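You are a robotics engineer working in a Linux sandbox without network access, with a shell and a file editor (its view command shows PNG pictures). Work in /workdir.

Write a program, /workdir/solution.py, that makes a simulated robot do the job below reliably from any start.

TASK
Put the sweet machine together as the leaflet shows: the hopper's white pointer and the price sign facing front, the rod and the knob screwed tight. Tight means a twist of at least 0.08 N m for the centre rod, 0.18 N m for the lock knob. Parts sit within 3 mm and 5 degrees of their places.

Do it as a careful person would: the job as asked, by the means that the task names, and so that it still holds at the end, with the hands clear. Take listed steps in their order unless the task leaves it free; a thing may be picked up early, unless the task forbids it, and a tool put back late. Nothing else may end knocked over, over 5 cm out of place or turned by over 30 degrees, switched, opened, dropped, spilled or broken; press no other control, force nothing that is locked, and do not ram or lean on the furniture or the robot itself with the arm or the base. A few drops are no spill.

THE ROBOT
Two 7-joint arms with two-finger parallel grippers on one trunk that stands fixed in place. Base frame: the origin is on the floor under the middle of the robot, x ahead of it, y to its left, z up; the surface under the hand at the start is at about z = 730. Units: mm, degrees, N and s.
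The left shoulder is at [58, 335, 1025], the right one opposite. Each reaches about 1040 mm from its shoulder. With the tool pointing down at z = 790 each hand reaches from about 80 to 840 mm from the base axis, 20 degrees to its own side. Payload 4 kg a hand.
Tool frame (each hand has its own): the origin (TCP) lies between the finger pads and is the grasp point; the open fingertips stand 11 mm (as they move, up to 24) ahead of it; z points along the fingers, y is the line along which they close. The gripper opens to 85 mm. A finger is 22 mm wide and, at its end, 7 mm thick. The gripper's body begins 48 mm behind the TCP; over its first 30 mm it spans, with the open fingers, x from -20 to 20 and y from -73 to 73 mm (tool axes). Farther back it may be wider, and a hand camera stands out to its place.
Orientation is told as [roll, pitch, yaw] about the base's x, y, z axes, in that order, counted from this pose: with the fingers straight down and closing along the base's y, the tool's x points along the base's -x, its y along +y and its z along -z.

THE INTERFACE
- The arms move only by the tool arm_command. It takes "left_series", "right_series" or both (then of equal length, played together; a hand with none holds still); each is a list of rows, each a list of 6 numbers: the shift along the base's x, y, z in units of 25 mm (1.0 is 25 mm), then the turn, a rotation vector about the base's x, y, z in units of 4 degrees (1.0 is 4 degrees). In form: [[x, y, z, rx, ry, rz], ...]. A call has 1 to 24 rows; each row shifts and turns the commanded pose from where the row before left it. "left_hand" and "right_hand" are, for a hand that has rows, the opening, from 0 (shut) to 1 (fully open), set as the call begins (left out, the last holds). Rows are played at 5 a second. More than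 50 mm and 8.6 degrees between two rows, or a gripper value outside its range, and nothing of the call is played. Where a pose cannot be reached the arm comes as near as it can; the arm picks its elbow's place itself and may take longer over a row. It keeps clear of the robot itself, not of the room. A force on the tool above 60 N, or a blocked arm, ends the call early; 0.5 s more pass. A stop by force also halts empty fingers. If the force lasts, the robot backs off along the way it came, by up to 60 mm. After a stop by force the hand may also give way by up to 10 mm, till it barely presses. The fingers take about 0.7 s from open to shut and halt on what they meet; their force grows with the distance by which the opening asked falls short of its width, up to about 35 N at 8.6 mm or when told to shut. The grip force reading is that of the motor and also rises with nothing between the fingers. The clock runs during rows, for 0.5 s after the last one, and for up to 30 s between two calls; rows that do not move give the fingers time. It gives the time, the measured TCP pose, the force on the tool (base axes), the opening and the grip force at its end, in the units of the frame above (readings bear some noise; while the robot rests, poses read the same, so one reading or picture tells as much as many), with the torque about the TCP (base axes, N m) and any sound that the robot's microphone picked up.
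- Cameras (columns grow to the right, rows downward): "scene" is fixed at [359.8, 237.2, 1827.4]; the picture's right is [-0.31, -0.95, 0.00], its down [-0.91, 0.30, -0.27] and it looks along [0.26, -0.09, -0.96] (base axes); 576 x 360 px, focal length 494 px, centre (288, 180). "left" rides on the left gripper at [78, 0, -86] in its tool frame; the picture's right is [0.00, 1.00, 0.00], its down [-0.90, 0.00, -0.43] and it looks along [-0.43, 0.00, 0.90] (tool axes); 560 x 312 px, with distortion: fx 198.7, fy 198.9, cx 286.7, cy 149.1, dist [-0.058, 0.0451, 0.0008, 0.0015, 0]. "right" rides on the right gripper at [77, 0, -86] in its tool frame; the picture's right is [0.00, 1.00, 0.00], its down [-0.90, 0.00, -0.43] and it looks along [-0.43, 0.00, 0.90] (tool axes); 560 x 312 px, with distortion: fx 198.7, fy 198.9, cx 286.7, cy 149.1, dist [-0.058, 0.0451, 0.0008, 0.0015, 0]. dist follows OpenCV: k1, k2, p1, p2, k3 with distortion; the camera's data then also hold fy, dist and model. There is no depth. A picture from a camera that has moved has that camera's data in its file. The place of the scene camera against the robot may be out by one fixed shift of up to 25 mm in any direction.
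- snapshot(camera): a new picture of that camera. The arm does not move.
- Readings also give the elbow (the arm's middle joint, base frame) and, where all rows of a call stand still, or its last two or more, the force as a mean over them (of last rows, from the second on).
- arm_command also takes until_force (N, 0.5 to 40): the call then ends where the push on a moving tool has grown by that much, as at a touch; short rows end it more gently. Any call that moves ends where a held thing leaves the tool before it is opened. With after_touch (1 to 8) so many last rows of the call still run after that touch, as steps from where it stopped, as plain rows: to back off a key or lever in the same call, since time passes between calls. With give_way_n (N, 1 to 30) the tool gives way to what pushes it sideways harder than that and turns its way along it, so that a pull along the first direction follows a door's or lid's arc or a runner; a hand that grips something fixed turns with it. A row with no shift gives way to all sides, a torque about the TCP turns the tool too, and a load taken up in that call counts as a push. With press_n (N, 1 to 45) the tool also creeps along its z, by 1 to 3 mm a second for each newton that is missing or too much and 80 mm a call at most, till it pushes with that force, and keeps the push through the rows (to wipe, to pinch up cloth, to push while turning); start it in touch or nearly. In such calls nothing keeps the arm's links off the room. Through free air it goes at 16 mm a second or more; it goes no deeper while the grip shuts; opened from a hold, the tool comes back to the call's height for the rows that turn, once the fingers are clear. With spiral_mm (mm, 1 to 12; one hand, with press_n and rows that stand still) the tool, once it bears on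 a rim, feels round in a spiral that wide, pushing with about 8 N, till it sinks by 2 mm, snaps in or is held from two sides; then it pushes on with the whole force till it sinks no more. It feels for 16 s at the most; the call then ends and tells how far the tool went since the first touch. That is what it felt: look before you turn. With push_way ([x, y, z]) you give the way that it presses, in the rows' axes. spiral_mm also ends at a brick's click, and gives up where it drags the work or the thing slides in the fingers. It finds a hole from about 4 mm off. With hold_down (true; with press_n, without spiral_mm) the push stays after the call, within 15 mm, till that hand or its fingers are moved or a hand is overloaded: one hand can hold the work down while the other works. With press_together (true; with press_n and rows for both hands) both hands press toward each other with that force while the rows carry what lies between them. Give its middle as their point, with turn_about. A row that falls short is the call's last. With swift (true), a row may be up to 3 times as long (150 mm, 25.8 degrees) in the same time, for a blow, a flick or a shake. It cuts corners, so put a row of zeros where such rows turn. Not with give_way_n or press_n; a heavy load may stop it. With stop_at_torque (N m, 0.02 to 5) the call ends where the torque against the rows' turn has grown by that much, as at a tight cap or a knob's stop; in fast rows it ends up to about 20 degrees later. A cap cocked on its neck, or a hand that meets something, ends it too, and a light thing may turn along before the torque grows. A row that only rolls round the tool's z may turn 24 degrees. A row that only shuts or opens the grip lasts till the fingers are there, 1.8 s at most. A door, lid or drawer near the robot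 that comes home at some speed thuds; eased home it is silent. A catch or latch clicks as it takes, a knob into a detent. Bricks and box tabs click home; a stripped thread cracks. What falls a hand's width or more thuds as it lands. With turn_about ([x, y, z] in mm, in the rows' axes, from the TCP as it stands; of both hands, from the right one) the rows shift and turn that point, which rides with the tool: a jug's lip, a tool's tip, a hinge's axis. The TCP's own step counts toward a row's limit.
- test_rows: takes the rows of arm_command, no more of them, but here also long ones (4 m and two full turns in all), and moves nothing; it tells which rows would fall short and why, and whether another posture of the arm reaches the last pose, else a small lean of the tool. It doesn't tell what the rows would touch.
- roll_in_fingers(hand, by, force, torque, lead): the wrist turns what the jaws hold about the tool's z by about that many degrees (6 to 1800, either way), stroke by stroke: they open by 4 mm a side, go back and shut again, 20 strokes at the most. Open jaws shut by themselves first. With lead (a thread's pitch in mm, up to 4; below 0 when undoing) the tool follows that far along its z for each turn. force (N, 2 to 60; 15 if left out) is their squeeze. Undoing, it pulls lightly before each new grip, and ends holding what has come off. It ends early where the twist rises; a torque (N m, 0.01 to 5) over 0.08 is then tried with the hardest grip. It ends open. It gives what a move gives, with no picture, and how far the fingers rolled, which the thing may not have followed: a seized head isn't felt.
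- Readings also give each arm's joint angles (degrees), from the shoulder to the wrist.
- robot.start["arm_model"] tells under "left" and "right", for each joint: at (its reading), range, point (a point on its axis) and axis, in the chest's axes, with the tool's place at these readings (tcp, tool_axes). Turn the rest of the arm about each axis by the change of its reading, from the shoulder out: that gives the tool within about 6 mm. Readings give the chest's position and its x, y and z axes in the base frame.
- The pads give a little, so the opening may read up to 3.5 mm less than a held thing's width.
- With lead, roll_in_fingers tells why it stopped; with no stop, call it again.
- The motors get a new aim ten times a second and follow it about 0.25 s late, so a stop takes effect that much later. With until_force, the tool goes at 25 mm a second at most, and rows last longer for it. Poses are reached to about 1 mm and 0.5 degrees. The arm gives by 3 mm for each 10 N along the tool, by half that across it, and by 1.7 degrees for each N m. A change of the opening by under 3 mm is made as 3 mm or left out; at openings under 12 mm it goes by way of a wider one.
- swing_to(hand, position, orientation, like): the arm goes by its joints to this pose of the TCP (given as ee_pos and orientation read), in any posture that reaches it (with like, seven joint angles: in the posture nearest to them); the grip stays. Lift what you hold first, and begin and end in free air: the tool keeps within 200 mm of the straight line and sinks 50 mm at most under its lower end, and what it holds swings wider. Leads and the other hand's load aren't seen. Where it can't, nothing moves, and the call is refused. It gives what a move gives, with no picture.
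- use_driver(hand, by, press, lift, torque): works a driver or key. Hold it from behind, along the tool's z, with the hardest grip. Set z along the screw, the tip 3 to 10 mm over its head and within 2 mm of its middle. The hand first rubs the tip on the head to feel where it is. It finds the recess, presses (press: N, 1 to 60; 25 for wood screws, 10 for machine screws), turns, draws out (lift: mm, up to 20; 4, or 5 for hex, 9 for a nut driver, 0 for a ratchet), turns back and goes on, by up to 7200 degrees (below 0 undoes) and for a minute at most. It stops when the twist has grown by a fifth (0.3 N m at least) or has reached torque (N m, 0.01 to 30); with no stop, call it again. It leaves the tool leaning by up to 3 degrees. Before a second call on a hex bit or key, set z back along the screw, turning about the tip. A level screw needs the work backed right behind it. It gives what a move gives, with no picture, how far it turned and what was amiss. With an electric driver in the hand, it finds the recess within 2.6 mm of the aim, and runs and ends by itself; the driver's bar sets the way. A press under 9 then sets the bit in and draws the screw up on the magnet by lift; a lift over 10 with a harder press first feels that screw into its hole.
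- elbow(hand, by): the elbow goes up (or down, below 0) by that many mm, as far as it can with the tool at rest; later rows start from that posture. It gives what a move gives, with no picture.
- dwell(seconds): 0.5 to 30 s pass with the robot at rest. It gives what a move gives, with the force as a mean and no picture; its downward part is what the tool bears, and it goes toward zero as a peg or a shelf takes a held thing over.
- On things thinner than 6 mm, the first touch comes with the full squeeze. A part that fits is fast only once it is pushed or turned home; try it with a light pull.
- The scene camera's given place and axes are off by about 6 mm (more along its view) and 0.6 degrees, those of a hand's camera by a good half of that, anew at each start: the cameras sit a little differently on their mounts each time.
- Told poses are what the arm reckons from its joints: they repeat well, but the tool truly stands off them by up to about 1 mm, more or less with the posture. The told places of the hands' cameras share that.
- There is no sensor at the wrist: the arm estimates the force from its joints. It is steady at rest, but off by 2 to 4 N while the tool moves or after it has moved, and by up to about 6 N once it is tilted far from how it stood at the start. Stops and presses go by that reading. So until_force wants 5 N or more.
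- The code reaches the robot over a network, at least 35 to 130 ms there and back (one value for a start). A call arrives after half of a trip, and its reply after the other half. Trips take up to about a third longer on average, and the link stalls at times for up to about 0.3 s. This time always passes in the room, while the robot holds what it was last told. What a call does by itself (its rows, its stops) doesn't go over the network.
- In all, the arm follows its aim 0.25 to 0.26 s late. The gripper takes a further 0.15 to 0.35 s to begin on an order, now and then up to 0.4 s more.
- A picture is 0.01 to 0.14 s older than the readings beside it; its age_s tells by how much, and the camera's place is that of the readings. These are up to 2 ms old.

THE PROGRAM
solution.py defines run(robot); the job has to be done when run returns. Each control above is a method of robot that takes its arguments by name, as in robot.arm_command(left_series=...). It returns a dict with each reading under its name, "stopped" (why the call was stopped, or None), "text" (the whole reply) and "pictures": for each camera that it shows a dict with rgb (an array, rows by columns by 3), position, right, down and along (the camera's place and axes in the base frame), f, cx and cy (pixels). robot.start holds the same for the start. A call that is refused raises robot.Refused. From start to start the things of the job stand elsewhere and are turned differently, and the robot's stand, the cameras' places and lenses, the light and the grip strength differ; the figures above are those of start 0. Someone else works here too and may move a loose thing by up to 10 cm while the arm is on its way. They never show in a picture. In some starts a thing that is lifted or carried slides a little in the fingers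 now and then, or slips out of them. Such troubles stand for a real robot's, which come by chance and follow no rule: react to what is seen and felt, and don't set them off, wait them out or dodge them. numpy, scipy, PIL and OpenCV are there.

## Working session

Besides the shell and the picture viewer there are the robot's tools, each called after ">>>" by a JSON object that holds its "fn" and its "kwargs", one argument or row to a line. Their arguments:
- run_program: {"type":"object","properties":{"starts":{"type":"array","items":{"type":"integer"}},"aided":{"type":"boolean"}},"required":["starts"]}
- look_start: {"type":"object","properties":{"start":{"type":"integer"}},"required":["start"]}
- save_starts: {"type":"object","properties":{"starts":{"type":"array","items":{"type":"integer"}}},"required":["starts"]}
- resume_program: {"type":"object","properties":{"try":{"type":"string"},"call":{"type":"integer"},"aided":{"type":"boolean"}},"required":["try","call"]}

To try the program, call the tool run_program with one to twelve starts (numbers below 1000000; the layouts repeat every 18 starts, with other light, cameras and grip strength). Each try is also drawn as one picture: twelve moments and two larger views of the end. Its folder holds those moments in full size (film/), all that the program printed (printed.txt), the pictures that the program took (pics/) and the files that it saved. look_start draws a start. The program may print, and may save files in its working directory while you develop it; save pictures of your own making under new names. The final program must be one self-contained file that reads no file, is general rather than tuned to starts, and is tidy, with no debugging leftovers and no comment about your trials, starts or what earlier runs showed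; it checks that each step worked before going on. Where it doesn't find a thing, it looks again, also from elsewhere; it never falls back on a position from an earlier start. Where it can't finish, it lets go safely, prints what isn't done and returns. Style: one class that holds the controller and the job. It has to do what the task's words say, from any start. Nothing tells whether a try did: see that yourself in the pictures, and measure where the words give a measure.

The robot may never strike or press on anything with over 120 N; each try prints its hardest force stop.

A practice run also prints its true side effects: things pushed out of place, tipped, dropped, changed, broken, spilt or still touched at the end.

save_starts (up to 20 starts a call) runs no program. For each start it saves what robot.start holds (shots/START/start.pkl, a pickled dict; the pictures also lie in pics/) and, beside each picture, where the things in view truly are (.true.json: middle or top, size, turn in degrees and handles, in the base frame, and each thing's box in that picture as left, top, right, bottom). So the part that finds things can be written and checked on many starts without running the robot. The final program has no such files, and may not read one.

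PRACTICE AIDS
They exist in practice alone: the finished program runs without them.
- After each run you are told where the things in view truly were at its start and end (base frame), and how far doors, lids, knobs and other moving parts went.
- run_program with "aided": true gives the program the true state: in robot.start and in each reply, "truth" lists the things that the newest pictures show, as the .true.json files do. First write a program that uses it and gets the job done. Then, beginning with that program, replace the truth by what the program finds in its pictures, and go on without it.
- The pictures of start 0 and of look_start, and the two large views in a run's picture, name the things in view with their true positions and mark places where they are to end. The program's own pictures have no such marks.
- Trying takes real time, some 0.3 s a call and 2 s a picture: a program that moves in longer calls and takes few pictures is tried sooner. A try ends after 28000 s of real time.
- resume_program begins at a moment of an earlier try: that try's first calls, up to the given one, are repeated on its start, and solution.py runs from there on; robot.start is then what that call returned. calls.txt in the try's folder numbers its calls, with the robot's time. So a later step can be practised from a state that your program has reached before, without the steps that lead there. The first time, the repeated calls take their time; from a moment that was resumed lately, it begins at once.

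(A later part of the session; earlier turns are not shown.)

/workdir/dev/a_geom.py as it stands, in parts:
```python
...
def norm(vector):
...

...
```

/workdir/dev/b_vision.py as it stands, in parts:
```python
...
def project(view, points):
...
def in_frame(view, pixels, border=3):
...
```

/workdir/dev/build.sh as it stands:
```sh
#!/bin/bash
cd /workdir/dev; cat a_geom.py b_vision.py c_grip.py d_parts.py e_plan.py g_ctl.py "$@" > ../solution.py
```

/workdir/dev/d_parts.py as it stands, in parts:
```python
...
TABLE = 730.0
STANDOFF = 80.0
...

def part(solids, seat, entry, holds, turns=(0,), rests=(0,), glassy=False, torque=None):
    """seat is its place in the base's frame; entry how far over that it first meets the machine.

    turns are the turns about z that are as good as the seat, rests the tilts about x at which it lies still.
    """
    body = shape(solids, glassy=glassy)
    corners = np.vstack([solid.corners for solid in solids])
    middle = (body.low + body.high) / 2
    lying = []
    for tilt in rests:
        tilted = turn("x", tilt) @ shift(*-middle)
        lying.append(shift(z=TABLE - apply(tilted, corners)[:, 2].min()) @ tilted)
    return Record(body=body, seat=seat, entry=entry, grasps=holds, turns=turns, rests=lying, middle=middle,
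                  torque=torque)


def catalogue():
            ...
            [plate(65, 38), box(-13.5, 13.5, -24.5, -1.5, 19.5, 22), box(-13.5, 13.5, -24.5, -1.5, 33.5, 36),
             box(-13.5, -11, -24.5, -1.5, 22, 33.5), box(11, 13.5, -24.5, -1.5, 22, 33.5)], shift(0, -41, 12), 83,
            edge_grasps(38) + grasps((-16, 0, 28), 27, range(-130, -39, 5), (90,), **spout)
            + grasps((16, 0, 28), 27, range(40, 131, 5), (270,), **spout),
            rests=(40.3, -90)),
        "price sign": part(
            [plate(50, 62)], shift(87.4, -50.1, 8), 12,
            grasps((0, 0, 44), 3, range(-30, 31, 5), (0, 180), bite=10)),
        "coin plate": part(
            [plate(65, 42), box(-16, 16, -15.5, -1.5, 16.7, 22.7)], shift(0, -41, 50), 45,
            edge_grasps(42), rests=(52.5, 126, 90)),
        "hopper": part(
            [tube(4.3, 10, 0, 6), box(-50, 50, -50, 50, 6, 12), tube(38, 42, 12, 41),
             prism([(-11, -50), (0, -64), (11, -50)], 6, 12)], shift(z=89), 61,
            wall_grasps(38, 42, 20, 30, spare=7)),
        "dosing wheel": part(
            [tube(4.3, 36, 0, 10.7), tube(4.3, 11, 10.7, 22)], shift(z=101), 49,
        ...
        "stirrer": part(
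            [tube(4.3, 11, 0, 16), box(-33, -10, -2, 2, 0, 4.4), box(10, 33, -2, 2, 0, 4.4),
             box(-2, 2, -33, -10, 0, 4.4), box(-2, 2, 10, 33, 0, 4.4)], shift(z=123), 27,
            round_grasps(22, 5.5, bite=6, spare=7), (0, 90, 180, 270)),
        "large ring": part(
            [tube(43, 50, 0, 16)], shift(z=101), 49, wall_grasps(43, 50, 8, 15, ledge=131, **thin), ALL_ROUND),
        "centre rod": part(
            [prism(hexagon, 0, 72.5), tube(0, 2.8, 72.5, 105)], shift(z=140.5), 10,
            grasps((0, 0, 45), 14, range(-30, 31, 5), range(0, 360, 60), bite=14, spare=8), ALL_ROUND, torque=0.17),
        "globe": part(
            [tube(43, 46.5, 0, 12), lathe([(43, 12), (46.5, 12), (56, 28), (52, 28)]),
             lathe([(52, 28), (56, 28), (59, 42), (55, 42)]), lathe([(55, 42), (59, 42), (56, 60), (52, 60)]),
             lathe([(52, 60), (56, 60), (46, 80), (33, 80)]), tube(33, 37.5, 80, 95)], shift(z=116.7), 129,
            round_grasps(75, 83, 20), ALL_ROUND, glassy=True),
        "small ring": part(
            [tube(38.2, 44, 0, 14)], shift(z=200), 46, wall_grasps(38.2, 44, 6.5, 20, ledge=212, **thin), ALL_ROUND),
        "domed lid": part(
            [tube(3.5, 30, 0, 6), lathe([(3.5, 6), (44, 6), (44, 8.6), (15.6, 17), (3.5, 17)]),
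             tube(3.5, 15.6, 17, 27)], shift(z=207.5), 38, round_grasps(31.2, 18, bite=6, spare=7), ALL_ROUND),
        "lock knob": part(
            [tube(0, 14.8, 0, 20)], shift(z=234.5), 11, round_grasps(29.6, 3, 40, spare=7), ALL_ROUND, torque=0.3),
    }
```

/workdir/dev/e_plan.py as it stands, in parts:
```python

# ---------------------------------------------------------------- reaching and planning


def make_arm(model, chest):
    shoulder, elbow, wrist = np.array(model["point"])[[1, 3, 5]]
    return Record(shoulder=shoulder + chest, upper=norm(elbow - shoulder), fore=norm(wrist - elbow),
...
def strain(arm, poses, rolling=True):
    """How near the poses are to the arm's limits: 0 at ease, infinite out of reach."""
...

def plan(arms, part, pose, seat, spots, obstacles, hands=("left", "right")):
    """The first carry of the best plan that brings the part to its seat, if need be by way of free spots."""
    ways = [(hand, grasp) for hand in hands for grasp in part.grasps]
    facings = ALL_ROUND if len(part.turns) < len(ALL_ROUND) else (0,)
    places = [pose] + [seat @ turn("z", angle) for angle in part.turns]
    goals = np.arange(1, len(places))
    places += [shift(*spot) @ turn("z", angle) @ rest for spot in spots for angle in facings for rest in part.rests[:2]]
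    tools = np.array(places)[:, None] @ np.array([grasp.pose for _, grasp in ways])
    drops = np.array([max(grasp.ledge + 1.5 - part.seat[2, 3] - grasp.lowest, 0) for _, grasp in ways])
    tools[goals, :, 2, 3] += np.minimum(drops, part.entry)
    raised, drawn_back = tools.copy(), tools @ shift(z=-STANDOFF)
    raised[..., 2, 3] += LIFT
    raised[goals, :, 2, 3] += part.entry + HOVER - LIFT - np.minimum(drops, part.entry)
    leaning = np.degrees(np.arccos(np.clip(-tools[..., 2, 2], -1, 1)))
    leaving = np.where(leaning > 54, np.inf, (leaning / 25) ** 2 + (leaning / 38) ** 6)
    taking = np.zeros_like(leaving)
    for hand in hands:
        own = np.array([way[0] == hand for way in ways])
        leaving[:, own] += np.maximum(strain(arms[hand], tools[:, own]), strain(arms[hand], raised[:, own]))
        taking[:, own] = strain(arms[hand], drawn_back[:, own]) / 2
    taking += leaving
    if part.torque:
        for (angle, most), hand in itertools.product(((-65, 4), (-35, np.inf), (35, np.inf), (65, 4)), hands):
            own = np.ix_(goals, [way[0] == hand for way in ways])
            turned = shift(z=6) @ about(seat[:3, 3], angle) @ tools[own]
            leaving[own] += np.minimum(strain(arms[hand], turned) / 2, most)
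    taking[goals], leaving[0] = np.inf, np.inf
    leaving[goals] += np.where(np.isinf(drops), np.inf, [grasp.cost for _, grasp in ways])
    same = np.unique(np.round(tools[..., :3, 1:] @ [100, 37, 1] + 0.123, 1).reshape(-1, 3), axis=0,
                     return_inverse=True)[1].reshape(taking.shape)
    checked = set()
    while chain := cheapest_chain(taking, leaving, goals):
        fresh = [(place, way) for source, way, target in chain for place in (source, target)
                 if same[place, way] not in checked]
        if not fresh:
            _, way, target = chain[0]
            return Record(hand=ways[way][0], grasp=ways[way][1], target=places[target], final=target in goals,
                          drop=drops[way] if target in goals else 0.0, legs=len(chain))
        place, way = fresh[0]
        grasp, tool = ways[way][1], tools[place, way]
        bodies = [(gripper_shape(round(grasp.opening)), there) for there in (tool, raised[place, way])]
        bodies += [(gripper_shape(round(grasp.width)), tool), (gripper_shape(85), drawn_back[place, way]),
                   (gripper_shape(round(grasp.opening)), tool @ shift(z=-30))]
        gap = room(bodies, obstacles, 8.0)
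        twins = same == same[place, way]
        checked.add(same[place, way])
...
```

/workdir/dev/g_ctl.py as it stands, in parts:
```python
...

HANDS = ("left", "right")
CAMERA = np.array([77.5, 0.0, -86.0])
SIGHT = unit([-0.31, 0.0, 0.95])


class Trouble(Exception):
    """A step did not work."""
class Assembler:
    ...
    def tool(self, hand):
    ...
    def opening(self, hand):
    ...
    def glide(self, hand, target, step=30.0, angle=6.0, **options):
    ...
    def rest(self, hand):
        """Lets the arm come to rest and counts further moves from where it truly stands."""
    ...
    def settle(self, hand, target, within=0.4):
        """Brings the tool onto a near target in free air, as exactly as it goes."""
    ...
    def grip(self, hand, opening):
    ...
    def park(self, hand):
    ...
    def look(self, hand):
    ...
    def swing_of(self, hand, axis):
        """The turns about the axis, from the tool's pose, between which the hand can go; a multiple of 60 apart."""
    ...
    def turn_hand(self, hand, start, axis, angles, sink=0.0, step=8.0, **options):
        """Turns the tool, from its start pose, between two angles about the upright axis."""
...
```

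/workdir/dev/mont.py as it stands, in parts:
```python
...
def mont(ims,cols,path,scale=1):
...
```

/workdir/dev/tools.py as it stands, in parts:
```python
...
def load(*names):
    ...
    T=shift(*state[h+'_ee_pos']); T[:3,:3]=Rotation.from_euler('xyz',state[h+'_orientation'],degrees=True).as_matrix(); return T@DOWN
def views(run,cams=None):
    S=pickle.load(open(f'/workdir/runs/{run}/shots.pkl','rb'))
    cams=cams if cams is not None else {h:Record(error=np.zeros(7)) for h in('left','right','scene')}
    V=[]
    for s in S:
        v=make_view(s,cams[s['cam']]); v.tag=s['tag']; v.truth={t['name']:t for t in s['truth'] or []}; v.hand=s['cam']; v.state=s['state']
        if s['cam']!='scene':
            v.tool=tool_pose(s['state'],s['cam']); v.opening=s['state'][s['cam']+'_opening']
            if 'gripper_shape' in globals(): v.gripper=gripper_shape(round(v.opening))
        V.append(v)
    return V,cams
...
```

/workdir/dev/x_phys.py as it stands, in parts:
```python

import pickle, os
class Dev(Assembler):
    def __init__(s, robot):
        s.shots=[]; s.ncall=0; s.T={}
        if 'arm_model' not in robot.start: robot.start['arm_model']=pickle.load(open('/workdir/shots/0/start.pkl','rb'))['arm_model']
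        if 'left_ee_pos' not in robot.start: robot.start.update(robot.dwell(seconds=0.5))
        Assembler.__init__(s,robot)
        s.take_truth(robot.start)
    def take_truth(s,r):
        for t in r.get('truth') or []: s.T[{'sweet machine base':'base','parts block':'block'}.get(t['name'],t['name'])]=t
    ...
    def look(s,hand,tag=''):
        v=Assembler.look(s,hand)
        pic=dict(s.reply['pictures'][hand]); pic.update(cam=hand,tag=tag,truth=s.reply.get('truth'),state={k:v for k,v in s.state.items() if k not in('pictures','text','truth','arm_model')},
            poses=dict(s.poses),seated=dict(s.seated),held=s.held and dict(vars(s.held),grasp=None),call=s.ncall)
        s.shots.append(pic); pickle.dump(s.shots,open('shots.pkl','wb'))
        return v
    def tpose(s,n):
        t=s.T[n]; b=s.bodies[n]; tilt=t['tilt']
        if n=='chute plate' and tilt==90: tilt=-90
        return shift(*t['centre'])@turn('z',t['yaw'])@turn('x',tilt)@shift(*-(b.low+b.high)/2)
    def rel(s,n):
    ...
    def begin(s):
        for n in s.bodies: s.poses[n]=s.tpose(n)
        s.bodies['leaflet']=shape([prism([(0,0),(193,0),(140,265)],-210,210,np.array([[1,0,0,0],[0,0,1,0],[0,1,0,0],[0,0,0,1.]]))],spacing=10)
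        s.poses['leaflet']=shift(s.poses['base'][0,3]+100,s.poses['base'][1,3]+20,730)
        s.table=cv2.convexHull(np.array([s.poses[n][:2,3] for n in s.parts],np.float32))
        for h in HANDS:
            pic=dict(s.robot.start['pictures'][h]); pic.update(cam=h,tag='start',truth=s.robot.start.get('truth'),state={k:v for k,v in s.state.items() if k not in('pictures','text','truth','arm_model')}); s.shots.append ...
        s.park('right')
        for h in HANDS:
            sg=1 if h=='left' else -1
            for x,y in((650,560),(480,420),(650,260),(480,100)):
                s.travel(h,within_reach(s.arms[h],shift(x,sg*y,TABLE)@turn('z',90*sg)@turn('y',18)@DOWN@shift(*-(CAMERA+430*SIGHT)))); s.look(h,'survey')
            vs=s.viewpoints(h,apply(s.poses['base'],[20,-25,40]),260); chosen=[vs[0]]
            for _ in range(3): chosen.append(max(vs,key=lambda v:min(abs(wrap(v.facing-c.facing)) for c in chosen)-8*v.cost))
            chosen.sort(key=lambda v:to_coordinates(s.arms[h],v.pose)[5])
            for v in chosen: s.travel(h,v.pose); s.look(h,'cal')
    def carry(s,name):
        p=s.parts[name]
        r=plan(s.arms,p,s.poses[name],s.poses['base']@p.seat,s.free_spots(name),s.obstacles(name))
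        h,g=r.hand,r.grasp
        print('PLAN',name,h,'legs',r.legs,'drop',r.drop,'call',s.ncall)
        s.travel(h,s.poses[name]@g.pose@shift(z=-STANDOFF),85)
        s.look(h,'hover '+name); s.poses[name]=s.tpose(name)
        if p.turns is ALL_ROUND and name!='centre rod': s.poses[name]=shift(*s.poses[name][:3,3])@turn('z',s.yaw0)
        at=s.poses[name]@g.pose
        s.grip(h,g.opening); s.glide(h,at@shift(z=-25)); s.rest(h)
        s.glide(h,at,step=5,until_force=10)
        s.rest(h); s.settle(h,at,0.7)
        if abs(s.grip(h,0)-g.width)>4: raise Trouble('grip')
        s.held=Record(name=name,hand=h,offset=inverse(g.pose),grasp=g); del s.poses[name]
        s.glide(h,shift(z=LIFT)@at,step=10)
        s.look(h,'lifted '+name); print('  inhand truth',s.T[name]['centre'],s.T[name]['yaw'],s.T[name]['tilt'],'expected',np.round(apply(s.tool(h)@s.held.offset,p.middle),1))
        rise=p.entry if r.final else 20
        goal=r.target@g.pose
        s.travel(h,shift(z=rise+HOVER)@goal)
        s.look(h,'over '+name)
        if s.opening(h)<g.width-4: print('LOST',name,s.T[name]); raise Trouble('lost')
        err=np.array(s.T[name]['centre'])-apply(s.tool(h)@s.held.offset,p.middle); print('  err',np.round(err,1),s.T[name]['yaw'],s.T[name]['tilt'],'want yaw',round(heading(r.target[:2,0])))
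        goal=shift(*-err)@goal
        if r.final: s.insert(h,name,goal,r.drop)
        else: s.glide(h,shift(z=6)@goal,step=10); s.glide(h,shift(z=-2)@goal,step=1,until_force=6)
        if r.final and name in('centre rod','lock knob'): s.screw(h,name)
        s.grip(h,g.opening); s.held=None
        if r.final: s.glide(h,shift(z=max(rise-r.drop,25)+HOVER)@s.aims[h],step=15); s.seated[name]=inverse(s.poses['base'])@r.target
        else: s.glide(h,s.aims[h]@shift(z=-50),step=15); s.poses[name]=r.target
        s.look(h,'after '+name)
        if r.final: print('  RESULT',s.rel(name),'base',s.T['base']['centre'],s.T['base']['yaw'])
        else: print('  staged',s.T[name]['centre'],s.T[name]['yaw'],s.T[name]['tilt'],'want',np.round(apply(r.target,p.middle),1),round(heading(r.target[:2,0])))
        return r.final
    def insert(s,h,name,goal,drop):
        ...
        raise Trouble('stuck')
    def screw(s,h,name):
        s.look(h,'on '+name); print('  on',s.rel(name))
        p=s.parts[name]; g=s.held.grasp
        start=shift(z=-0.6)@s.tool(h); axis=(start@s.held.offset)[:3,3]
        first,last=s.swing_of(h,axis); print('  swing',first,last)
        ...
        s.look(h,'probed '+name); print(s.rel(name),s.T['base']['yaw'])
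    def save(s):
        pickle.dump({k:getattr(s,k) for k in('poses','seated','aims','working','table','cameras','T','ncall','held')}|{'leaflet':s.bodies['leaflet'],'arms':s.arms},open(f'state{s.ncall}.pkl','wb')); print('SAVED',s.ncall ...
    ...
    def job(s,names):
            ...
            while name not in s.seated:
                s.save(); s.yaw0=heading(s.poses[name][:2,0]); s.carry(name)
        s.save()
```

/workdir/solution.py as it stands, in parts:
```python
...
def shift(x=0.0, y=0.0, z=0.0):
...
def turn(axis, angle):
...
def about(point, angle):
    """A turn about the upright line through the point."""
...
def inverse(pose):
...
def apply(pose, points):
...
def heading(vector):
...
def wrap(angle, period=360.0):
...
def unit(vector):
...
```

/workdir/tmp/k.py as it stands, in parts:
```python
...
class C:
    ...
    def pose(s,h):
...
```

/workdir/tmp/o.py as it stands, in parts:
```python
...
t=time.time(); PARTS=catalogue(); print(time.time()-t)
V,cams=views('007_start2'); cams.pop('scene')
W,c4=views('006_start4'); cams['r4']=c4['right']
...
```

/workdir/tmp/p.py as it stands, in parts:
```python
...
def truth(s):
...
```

View /workdir/tmp/m.png

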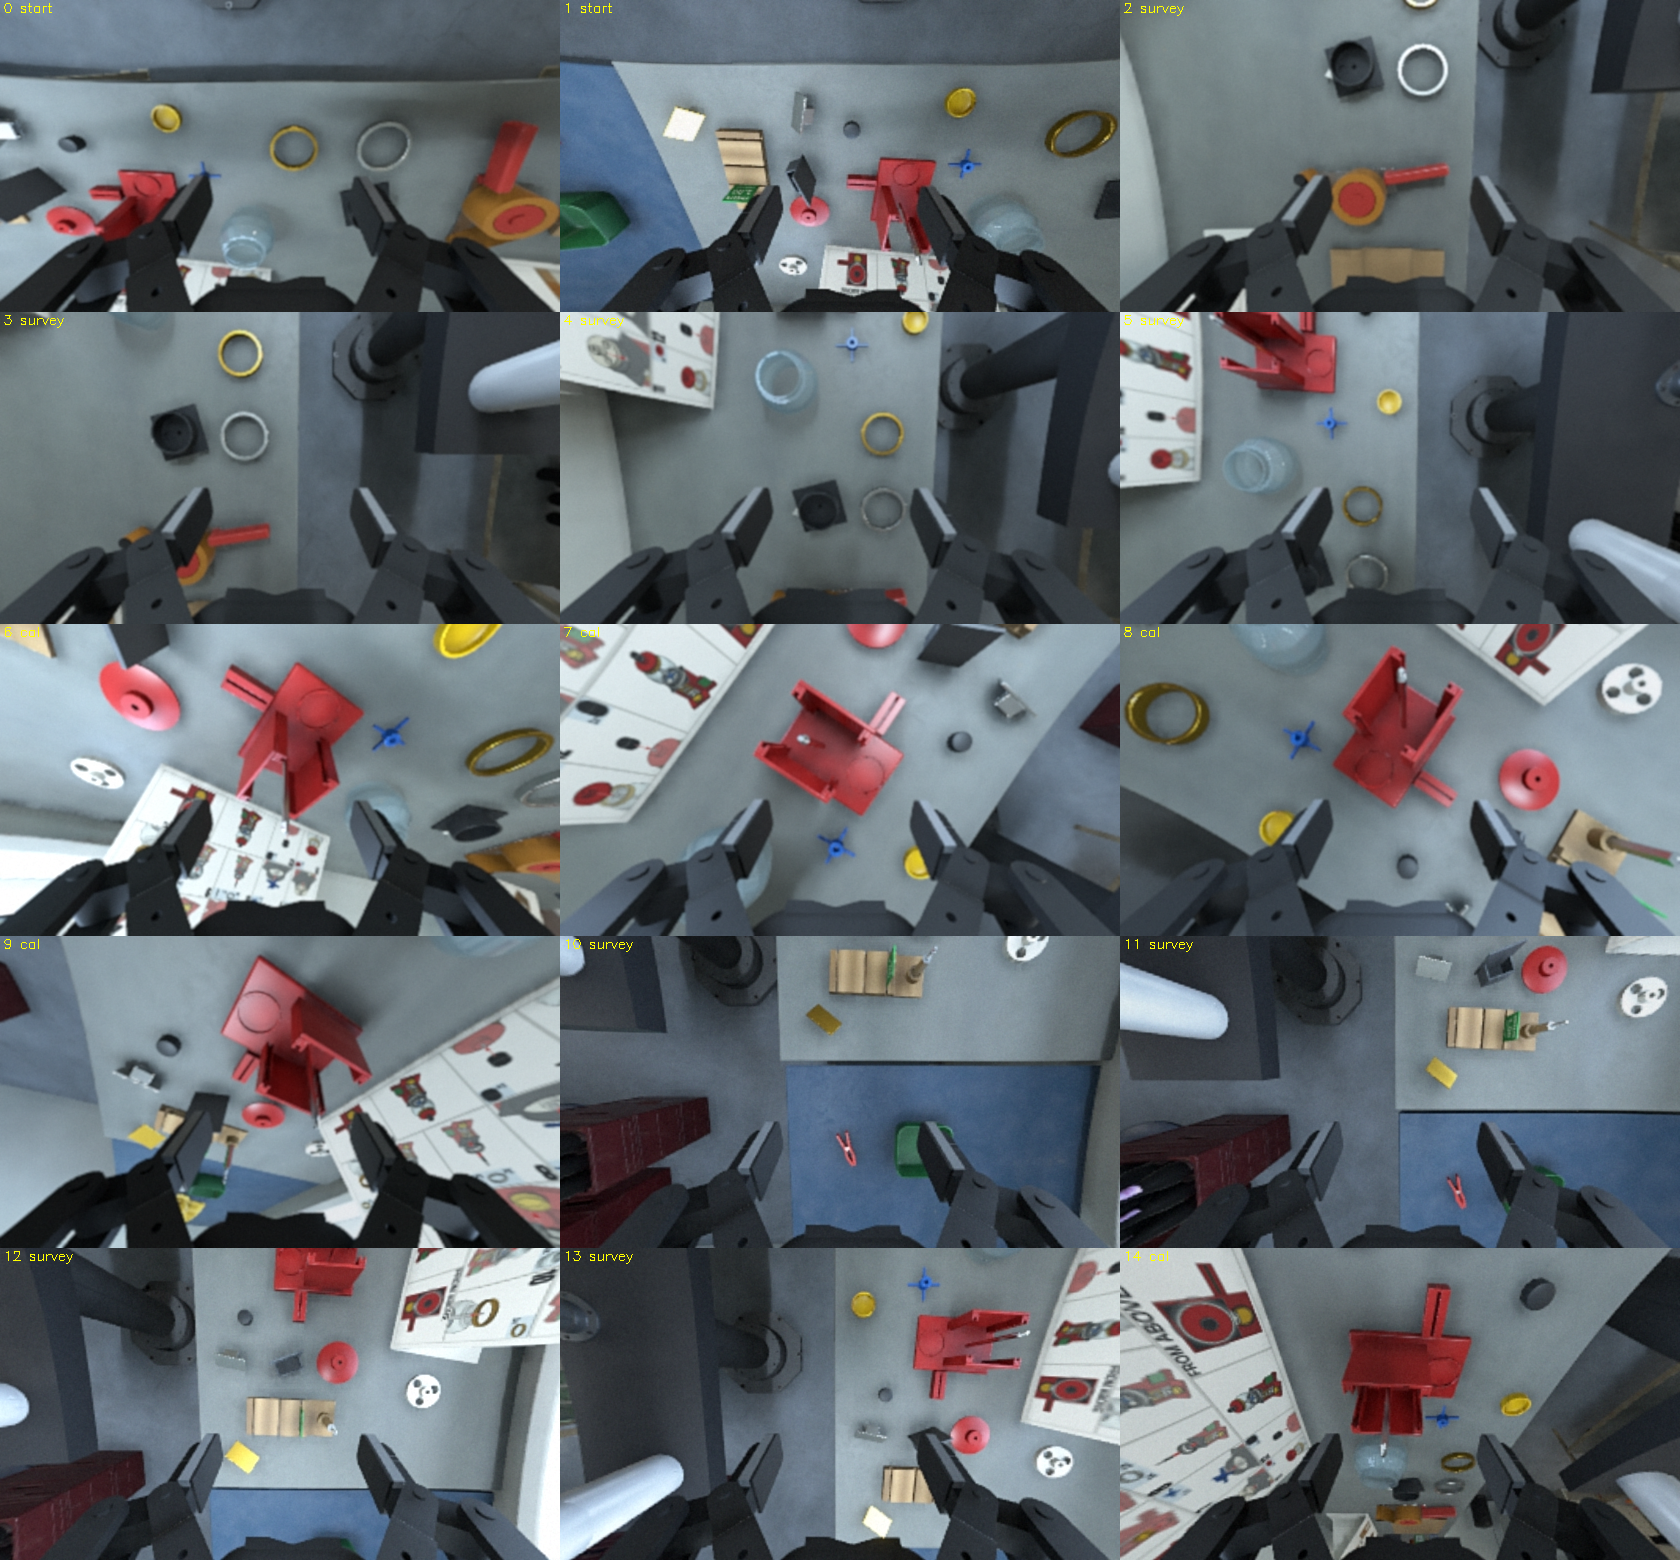

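```bash
cd /workdir; cat > tmp/c.py <<'EOF'
import sys; sys.path.insert(0,'dev'); import tools; tools.load('c_grip','d_parts','e_plan'); from tools import *
ims=[]
for run in ('010_start1','007_start2'):
    V,c=views(run)
    for i,v in enumerate(V):
        t=v.truth.get('coin plate')
        if not t or v.hand=='scene': continue
        d=norm(np.array(t['centre'])-v.told[:3,3]); p=project(v,np.array(t['centre'],float))
        if d<215 and in_frame(v,p,30) and (('coin plate' in v.tag) or (run[2]=='7' and p[1]<200)):
            r=int(48*198/d); x,y=p.astype(int)
            im=cv2.copyMakeBorder(v.rgb[:,:,::-1].astype(np.uint8),100,100,100,100,0)[y+100-r:y+100+r,x+100-r:x+100+r]
            im=cv2.resize(im,(260,260),interpolation=cv2.INTER_CUBIC); cv2.putText(im,f'{run[:3]} {i} {v.tag} T{t["tilt"]}',(3,12),0,0.4,(255,0,255),1); ims.append(im)
mont(ims[:24],6,'tmp/m.png')
EOF
python3 tmp/c.py
```

```text
(no output)
```

View /workdir/tmp/m.png

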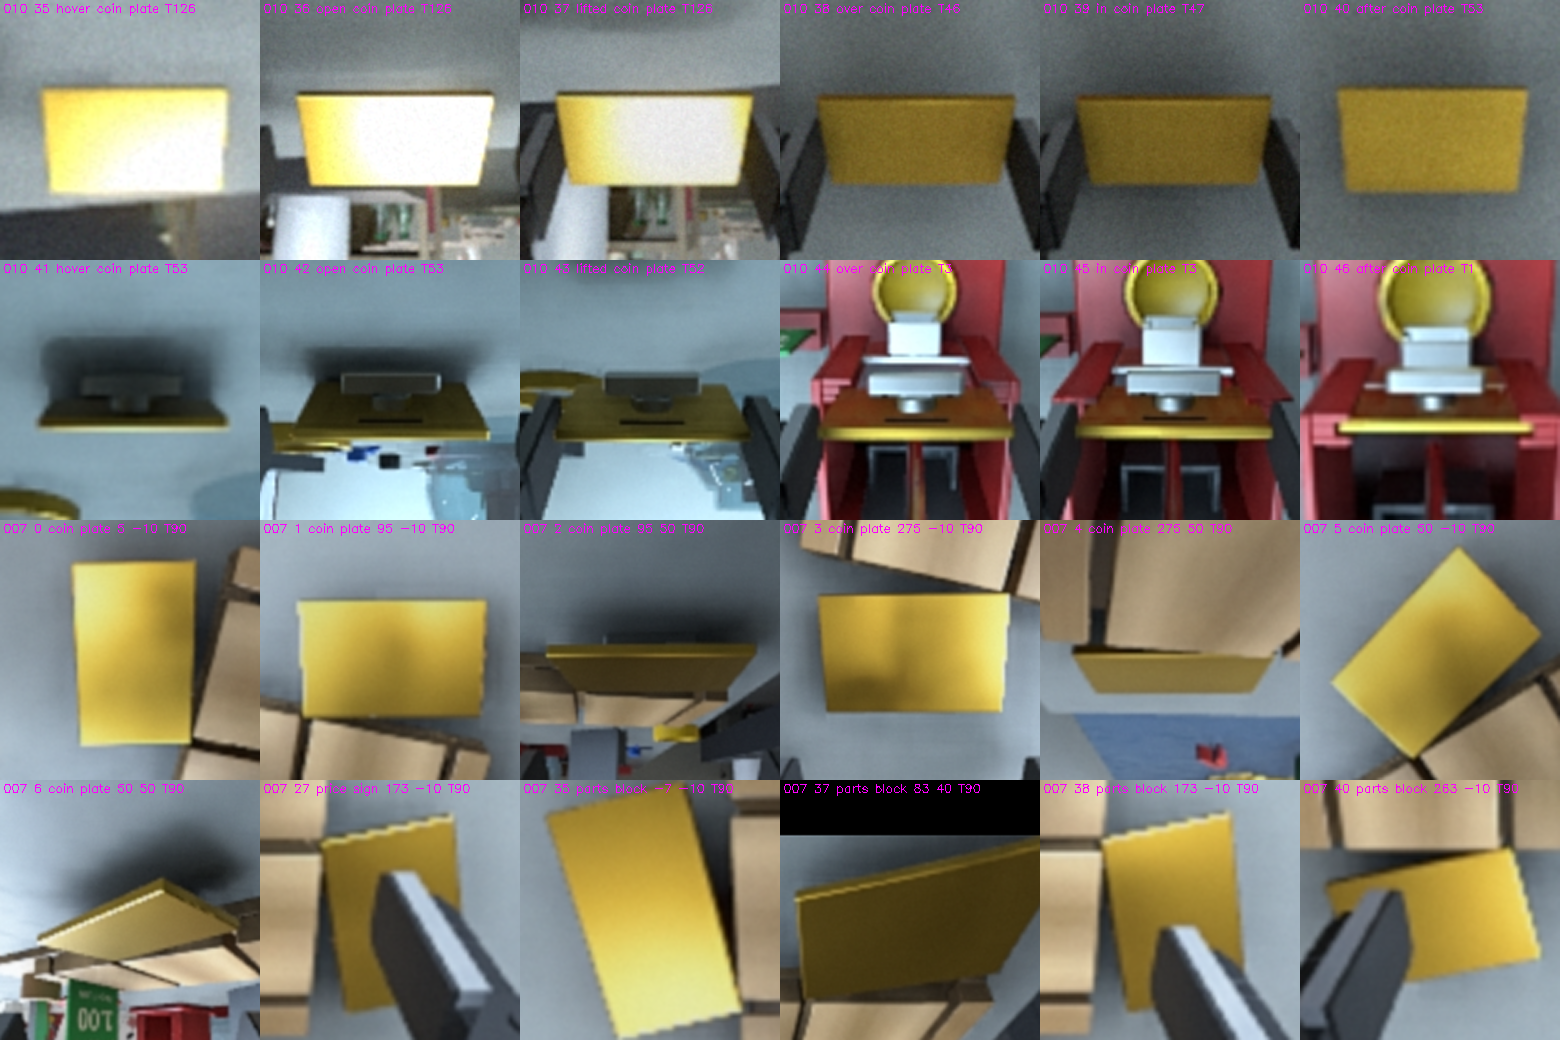

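```bash
cd /workdir; export OMP_NUM_THREADS=1
python3 - <<'EOF'
p='dev/e_plan.py'; s=open(p).read()
s=s.replace("""    raised, drawn_back = tools.copy(), tools @ shift(z=-STANDOFF)
""","""    canted = np.array([shift(z=abs(angle) / 3) @ tools[0] @ turn("x", angle) for angle in (0, -8, 8)])
    costs = np.where([way[0] == "left" for way in ways], *(strain(arms[hand], canted) for hand in HANDS))
    cants = (costs + [[0], [9], [9]]).argmin(0)
    tools[0] = canted[cants, range(len(ways))]
    raised, drawn_back = tools.copy(), tools @ shift(z=-STANDOFF)
""")
s=s.replace("""    taking[goals], leaving[0] = np.inf, np.inf
""","""    taking[0] += 9 * (cants > 0)
    taking[goals], leaving[0] = np.inf, np.inf
""")
s=s.replace("""            return Record(hand=ways[way][0], grasp=ways[way][1], target=places[target], final=target in goals,
                          drop=drops[way] if target in goals else 0.0, legs=len(chain))""","""            return Record(hand=ways[way][0], grasp=ways[way][1], approach=inverse(pose) @ tools[0, way],
                          target=places[target], final=target in goals, drop=drops[way] if target in goals else 0.0,
                          legs=len(chain))""")
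s=s.replace("""def plan(arms, part, pose, seat, spots, obstacles, hands=("left", "right")):""","""def plan(arms, part, pose, seat, spots, obstacles, hands=HANDS):""")
s=s.replace("""# ---------------------------------------------------------------- reaching and planning

""","""# ---------------------------------------------------------------- reaching and planning

HANDS = ("left", "right")

""")
open(p,'w').write(s)
p='dev/g_ctl.py'; s=open(p).read()
s=s.replace('HANDS = ("left", "right")\n','')
s+='''
    def screw(self, hand):
        """Turns the held part down its thread, stroke by stroke, till it stands fast in the fingers."""
        part, start, width = self.parts[self.held.name], self.tool(hand), self.opening(hand)
        axis = (start @ self.held.offset)[:3, 3]
        first, last = self.swing_of(hand, axis)
        angle, turned, twists = 0, 0, []
        while turned < THREAD + 1400:
            if angle == last:
                self.grip(hand, width + 12)
                self.turn_hand(hand, start, axis, (last, first), step=20, swift=True)
                self.rest(hand)
                self.settle(hand, about(axis, first) @ start, 1.0)
                self.grip(hand, 0)
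                angle = first
            step = min(angle - last, 20 if turned > THREAD - 600 else 120)
            sink = step / 360 * PITCH * (turned < THREAD + 180)
            jammed = self.turn_hand(hand, start, axis, (angle, angle - step), sink, stop_at_torque=0.7)
            if jammed and turned < THREAD - 360:
                raise Trouble("it jams on its thread")
            start, angle, turned = shift(z=-sink) @ start, angle - step, turned + step
            if turned > THREAD - 600:
                twists.append(self.state[hand + "_moment"][2])
            spread = part.flats and turned > THREAD - 360 and self.opening(hand) > width + 0.8
            slipping = turned > THREAD + 420 and np.mean(twists[-12:]) > np.mean(twists[:12]) + 0.1
            if jammed or spread or slipping:
                return
        raise Trouble("it does not get tight")
'''
s=s.replace("SIGHT = unit([-0.31, 0.0, 0.95])\n","SIGHT = unit([-0.31, 0.0, 0.95])\nTHREAD = 6 * 360\nPITCH = 1.0\n")
open(p,'w').write(s)
p='dev/d_parts.py'; s=open(p).read()
s=s.replace("glassy=False, torque=None):","glassy=False, screwed=False, flats=False):").replace("                  torque=torque)","                  screwed=screwed, flats=flats)")
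s=s.replace("ALL_ROUND, torque=0.17)","ALL_ROUND, screwed=True, flats=True)").replace("ALL_ROUND, torque=0.3)","ALL_ROUND, screwed=True)").replace("shift(z=234.5), 11,","shift(z=235), 10.5,")
open(p,'w').write(s)
p='dev/e_plan.py'; s=open(p).read(); s=s.replace("if part.torque:","if part.screwed:"); open(p,'w').write(s)

p='dev/x_phys.py'; s=open(p).read()
s=s.replace("import pickle, os\n","import pickle, os, time\nLOG=open('log.txt','w',buffering=1)\ndef log(*a): print(*a,file=LOG)\n")
head,body=s.split("class Dev",1)
body=body.replace("print(","log(")
s=head+"class Dev"+body
s=s.replace("s.shots.append(pic); pickle.dump(s.shots,open('shots.pkl','wb'))","s.keep(pic)").replace("s.shots.append(pic)","s.keep(pic)")
s=s.replace("    def tpose(s,n):","    def keep(s,pic):\n        with open('shots.pkl','ab') as f: pickle.dump(pic,f)\n    def tpose(s,n):")
s=s.replace("""            for x,y in((650,560),(480,420),(650,260),(480,100)):
""","""            for x,y in((520,440),(700,330),(480,220),(660,90),(480,-40))[:5]:
""").replace("shift(x,sg*y,TABLE)","shift(x,sg*y-60*(sg<0),TABLE)")
s=s.replace("s.poses[name]@g.pose@shift(z=-STANDOFF)","s.poses[name]@r.approach@shift(z=-STANDOFF)").replace("at=s.poses[name]@g.pose","at=s.poses[name]@r.approach")
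a=s.index("    def screw(s"); b=s.index("    def save(s)")
s=s[:a]+s[b:]
s=s.replace("if r.final and name in('centre rod','lock knob'): s.screw(h,name)","if r.final and p.screwed: s.look(h,'on '+name); log('  on',s.rel(name)); s.screw(h)")
s=s.replace("""        s.save()
""","""        pass
""").replace("s.save(); s.yaw0=heading(s.poses[name][:2,0]); s.carry(name)","""s.yaw0=heading(s.poses[name][:2,0])
                try: s.carry(name)
                except Trouble as e:
                    h=s.working; print('TROUBLE',name,str(e)[:150],s.ncall); log('TROUBLE',name,e); s.fails+=1
                    if s.fails>4: return
                    s.aims[h]=s.tool(h); s.look(h,'trouble '+name); s.grip(h,min(85,s.opening(h)+15)); s.held=None
                    s.glide(h,shift(z=max(0,1040-s.aims[h][2,3])/2)@s.aims[h]); s.grip(h,85); s.look(h,'trouble '+name)
                    s.park(h); s.take_truth(s.robot.snapshot(camera='scene'))
                    t=s.T[name]; print('   now',t['centre'],t['yaw'],t['tilt']); s.poses[name]=s.tpose(name)
                    if not any(abs(s.poses[name][2,2]-q[2,2])<0.1 and abs(apply(s.poses[name],s.parts[name].middle)[2]-apply(q,s.parts[name].middle)[2])<9 for q in s.parts[name].rests): return""")
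s=s.replace("s.shots=[];","s.fails=0;")
s=s.replace("        s.look(h,'hover '+name); s.poses[name]=s.tpose(name)\n","""        s.look(h,'hover '+name); old=s.poses[name]
        for n in list(s.poses):
            if n in s.T and n not in('base','leaflet') and norm(s.tpose(n)[:3,3]-s.poses[n][:3,3])>8: print('MOVED',n,'while going for',name,np.round(s.poses[n][:3,3]),np.round(s.tpose(n)[:3,3]),round(wrap(s.T[n]['yaw']-heading(s.poses[n][:2,0])))); s.poses[n]=s.tpose(n)
        if s.poses[name] is not old: return
        s.poses[name]=s.tpose(name)
""")
s=s.replace("        if r.final: log('  RESULT',","        if r.final and (norm(apply(inverse(s.poses['base']@p.seat),s.T[name]['centre'])-p.middle)>2.5 or s.T[name]['tilt']>3): print('BAD',s.rel(name))\n        if norm(err)>2: print('slid',name,np.round(err,1))\n        s.poses['base']=s.tpose('base')\n        if r.final: log('  RESULT',")
s=s.replace("        h,g=r.hand,r.grasp\n","        if r is None: raise Trouble('no plan')\n        h,g=r.hand,r.grasp\n")
open(p,'w').write(s)
p='dev/tools.py'; s=open(p).read()
s=s.replace("    S=pickle.load(open(f'/workdir/runs/{run}/shots.pkl','rb'))\n","    S=shots(run)\n").replace("def views(run,cams=None):","""def shots(run):
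    S=[]
    with open(f'/workdir/runs/{run}/shots.pkl','rb') as f:
        while True:
            try: x=pickle.load(f)
            except EOFError: return S
            S+=x if isinstance(x,list) else [x]
def views(run,cams=None,only=None):""").replace("    for s in S:\n        v=make_view","    for s in S:\n        if only and not s['tag'].startswith(only): continue\n        v=make_view").replace("v.state=s['state']","v.state=s['state']; v.shot=s")
open(p,'w').write(s)
EOF
cat > dev/x_run.py <<'EOF'

def run(robot):
    np.set_printoptions(suppress=True); cv2.setNumThreads(1)
    d=Dev(robot); d.begin(); d.job(list(d.parts)); print('seated',len(d.seated),'cpu',round(time.process_time()))
EOF
dev/build.sh x_phys.py x_run.py; python3 -m pyflakes solution.py 2>/dev/null | head; python3 tmp/p.py "[9]" | grep -E "coin plate"; grep -n "s.T\[" dev/x_phys.py | head -3
```

```text
   coin plate right legs 3 (4, 758, 92, -79) (4, 612, 56, -124) drop 0 [477. 107.] 1.2
   coin plate right legs 2 (36, 529, 42, 124) (38, 438, 25, -34) drop 0 [475.  75.] 0.3
   coin plate left legs 1 (42, 476, 52, -148) (10, 696, 87, 26) drop 22 [636.  61.] 0.1
14:        for t in r.get('truth') or []: s.T[{'sweet machine base':'base','parts block':'block'}.get(t['name'],t['name'])]=t
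34:        t=s.T[n]; b=s.bodies[n]; tilt=t['tilt']
38:        t=s.T[n]; p=s.parts[n]; B=s.poses['base']
```

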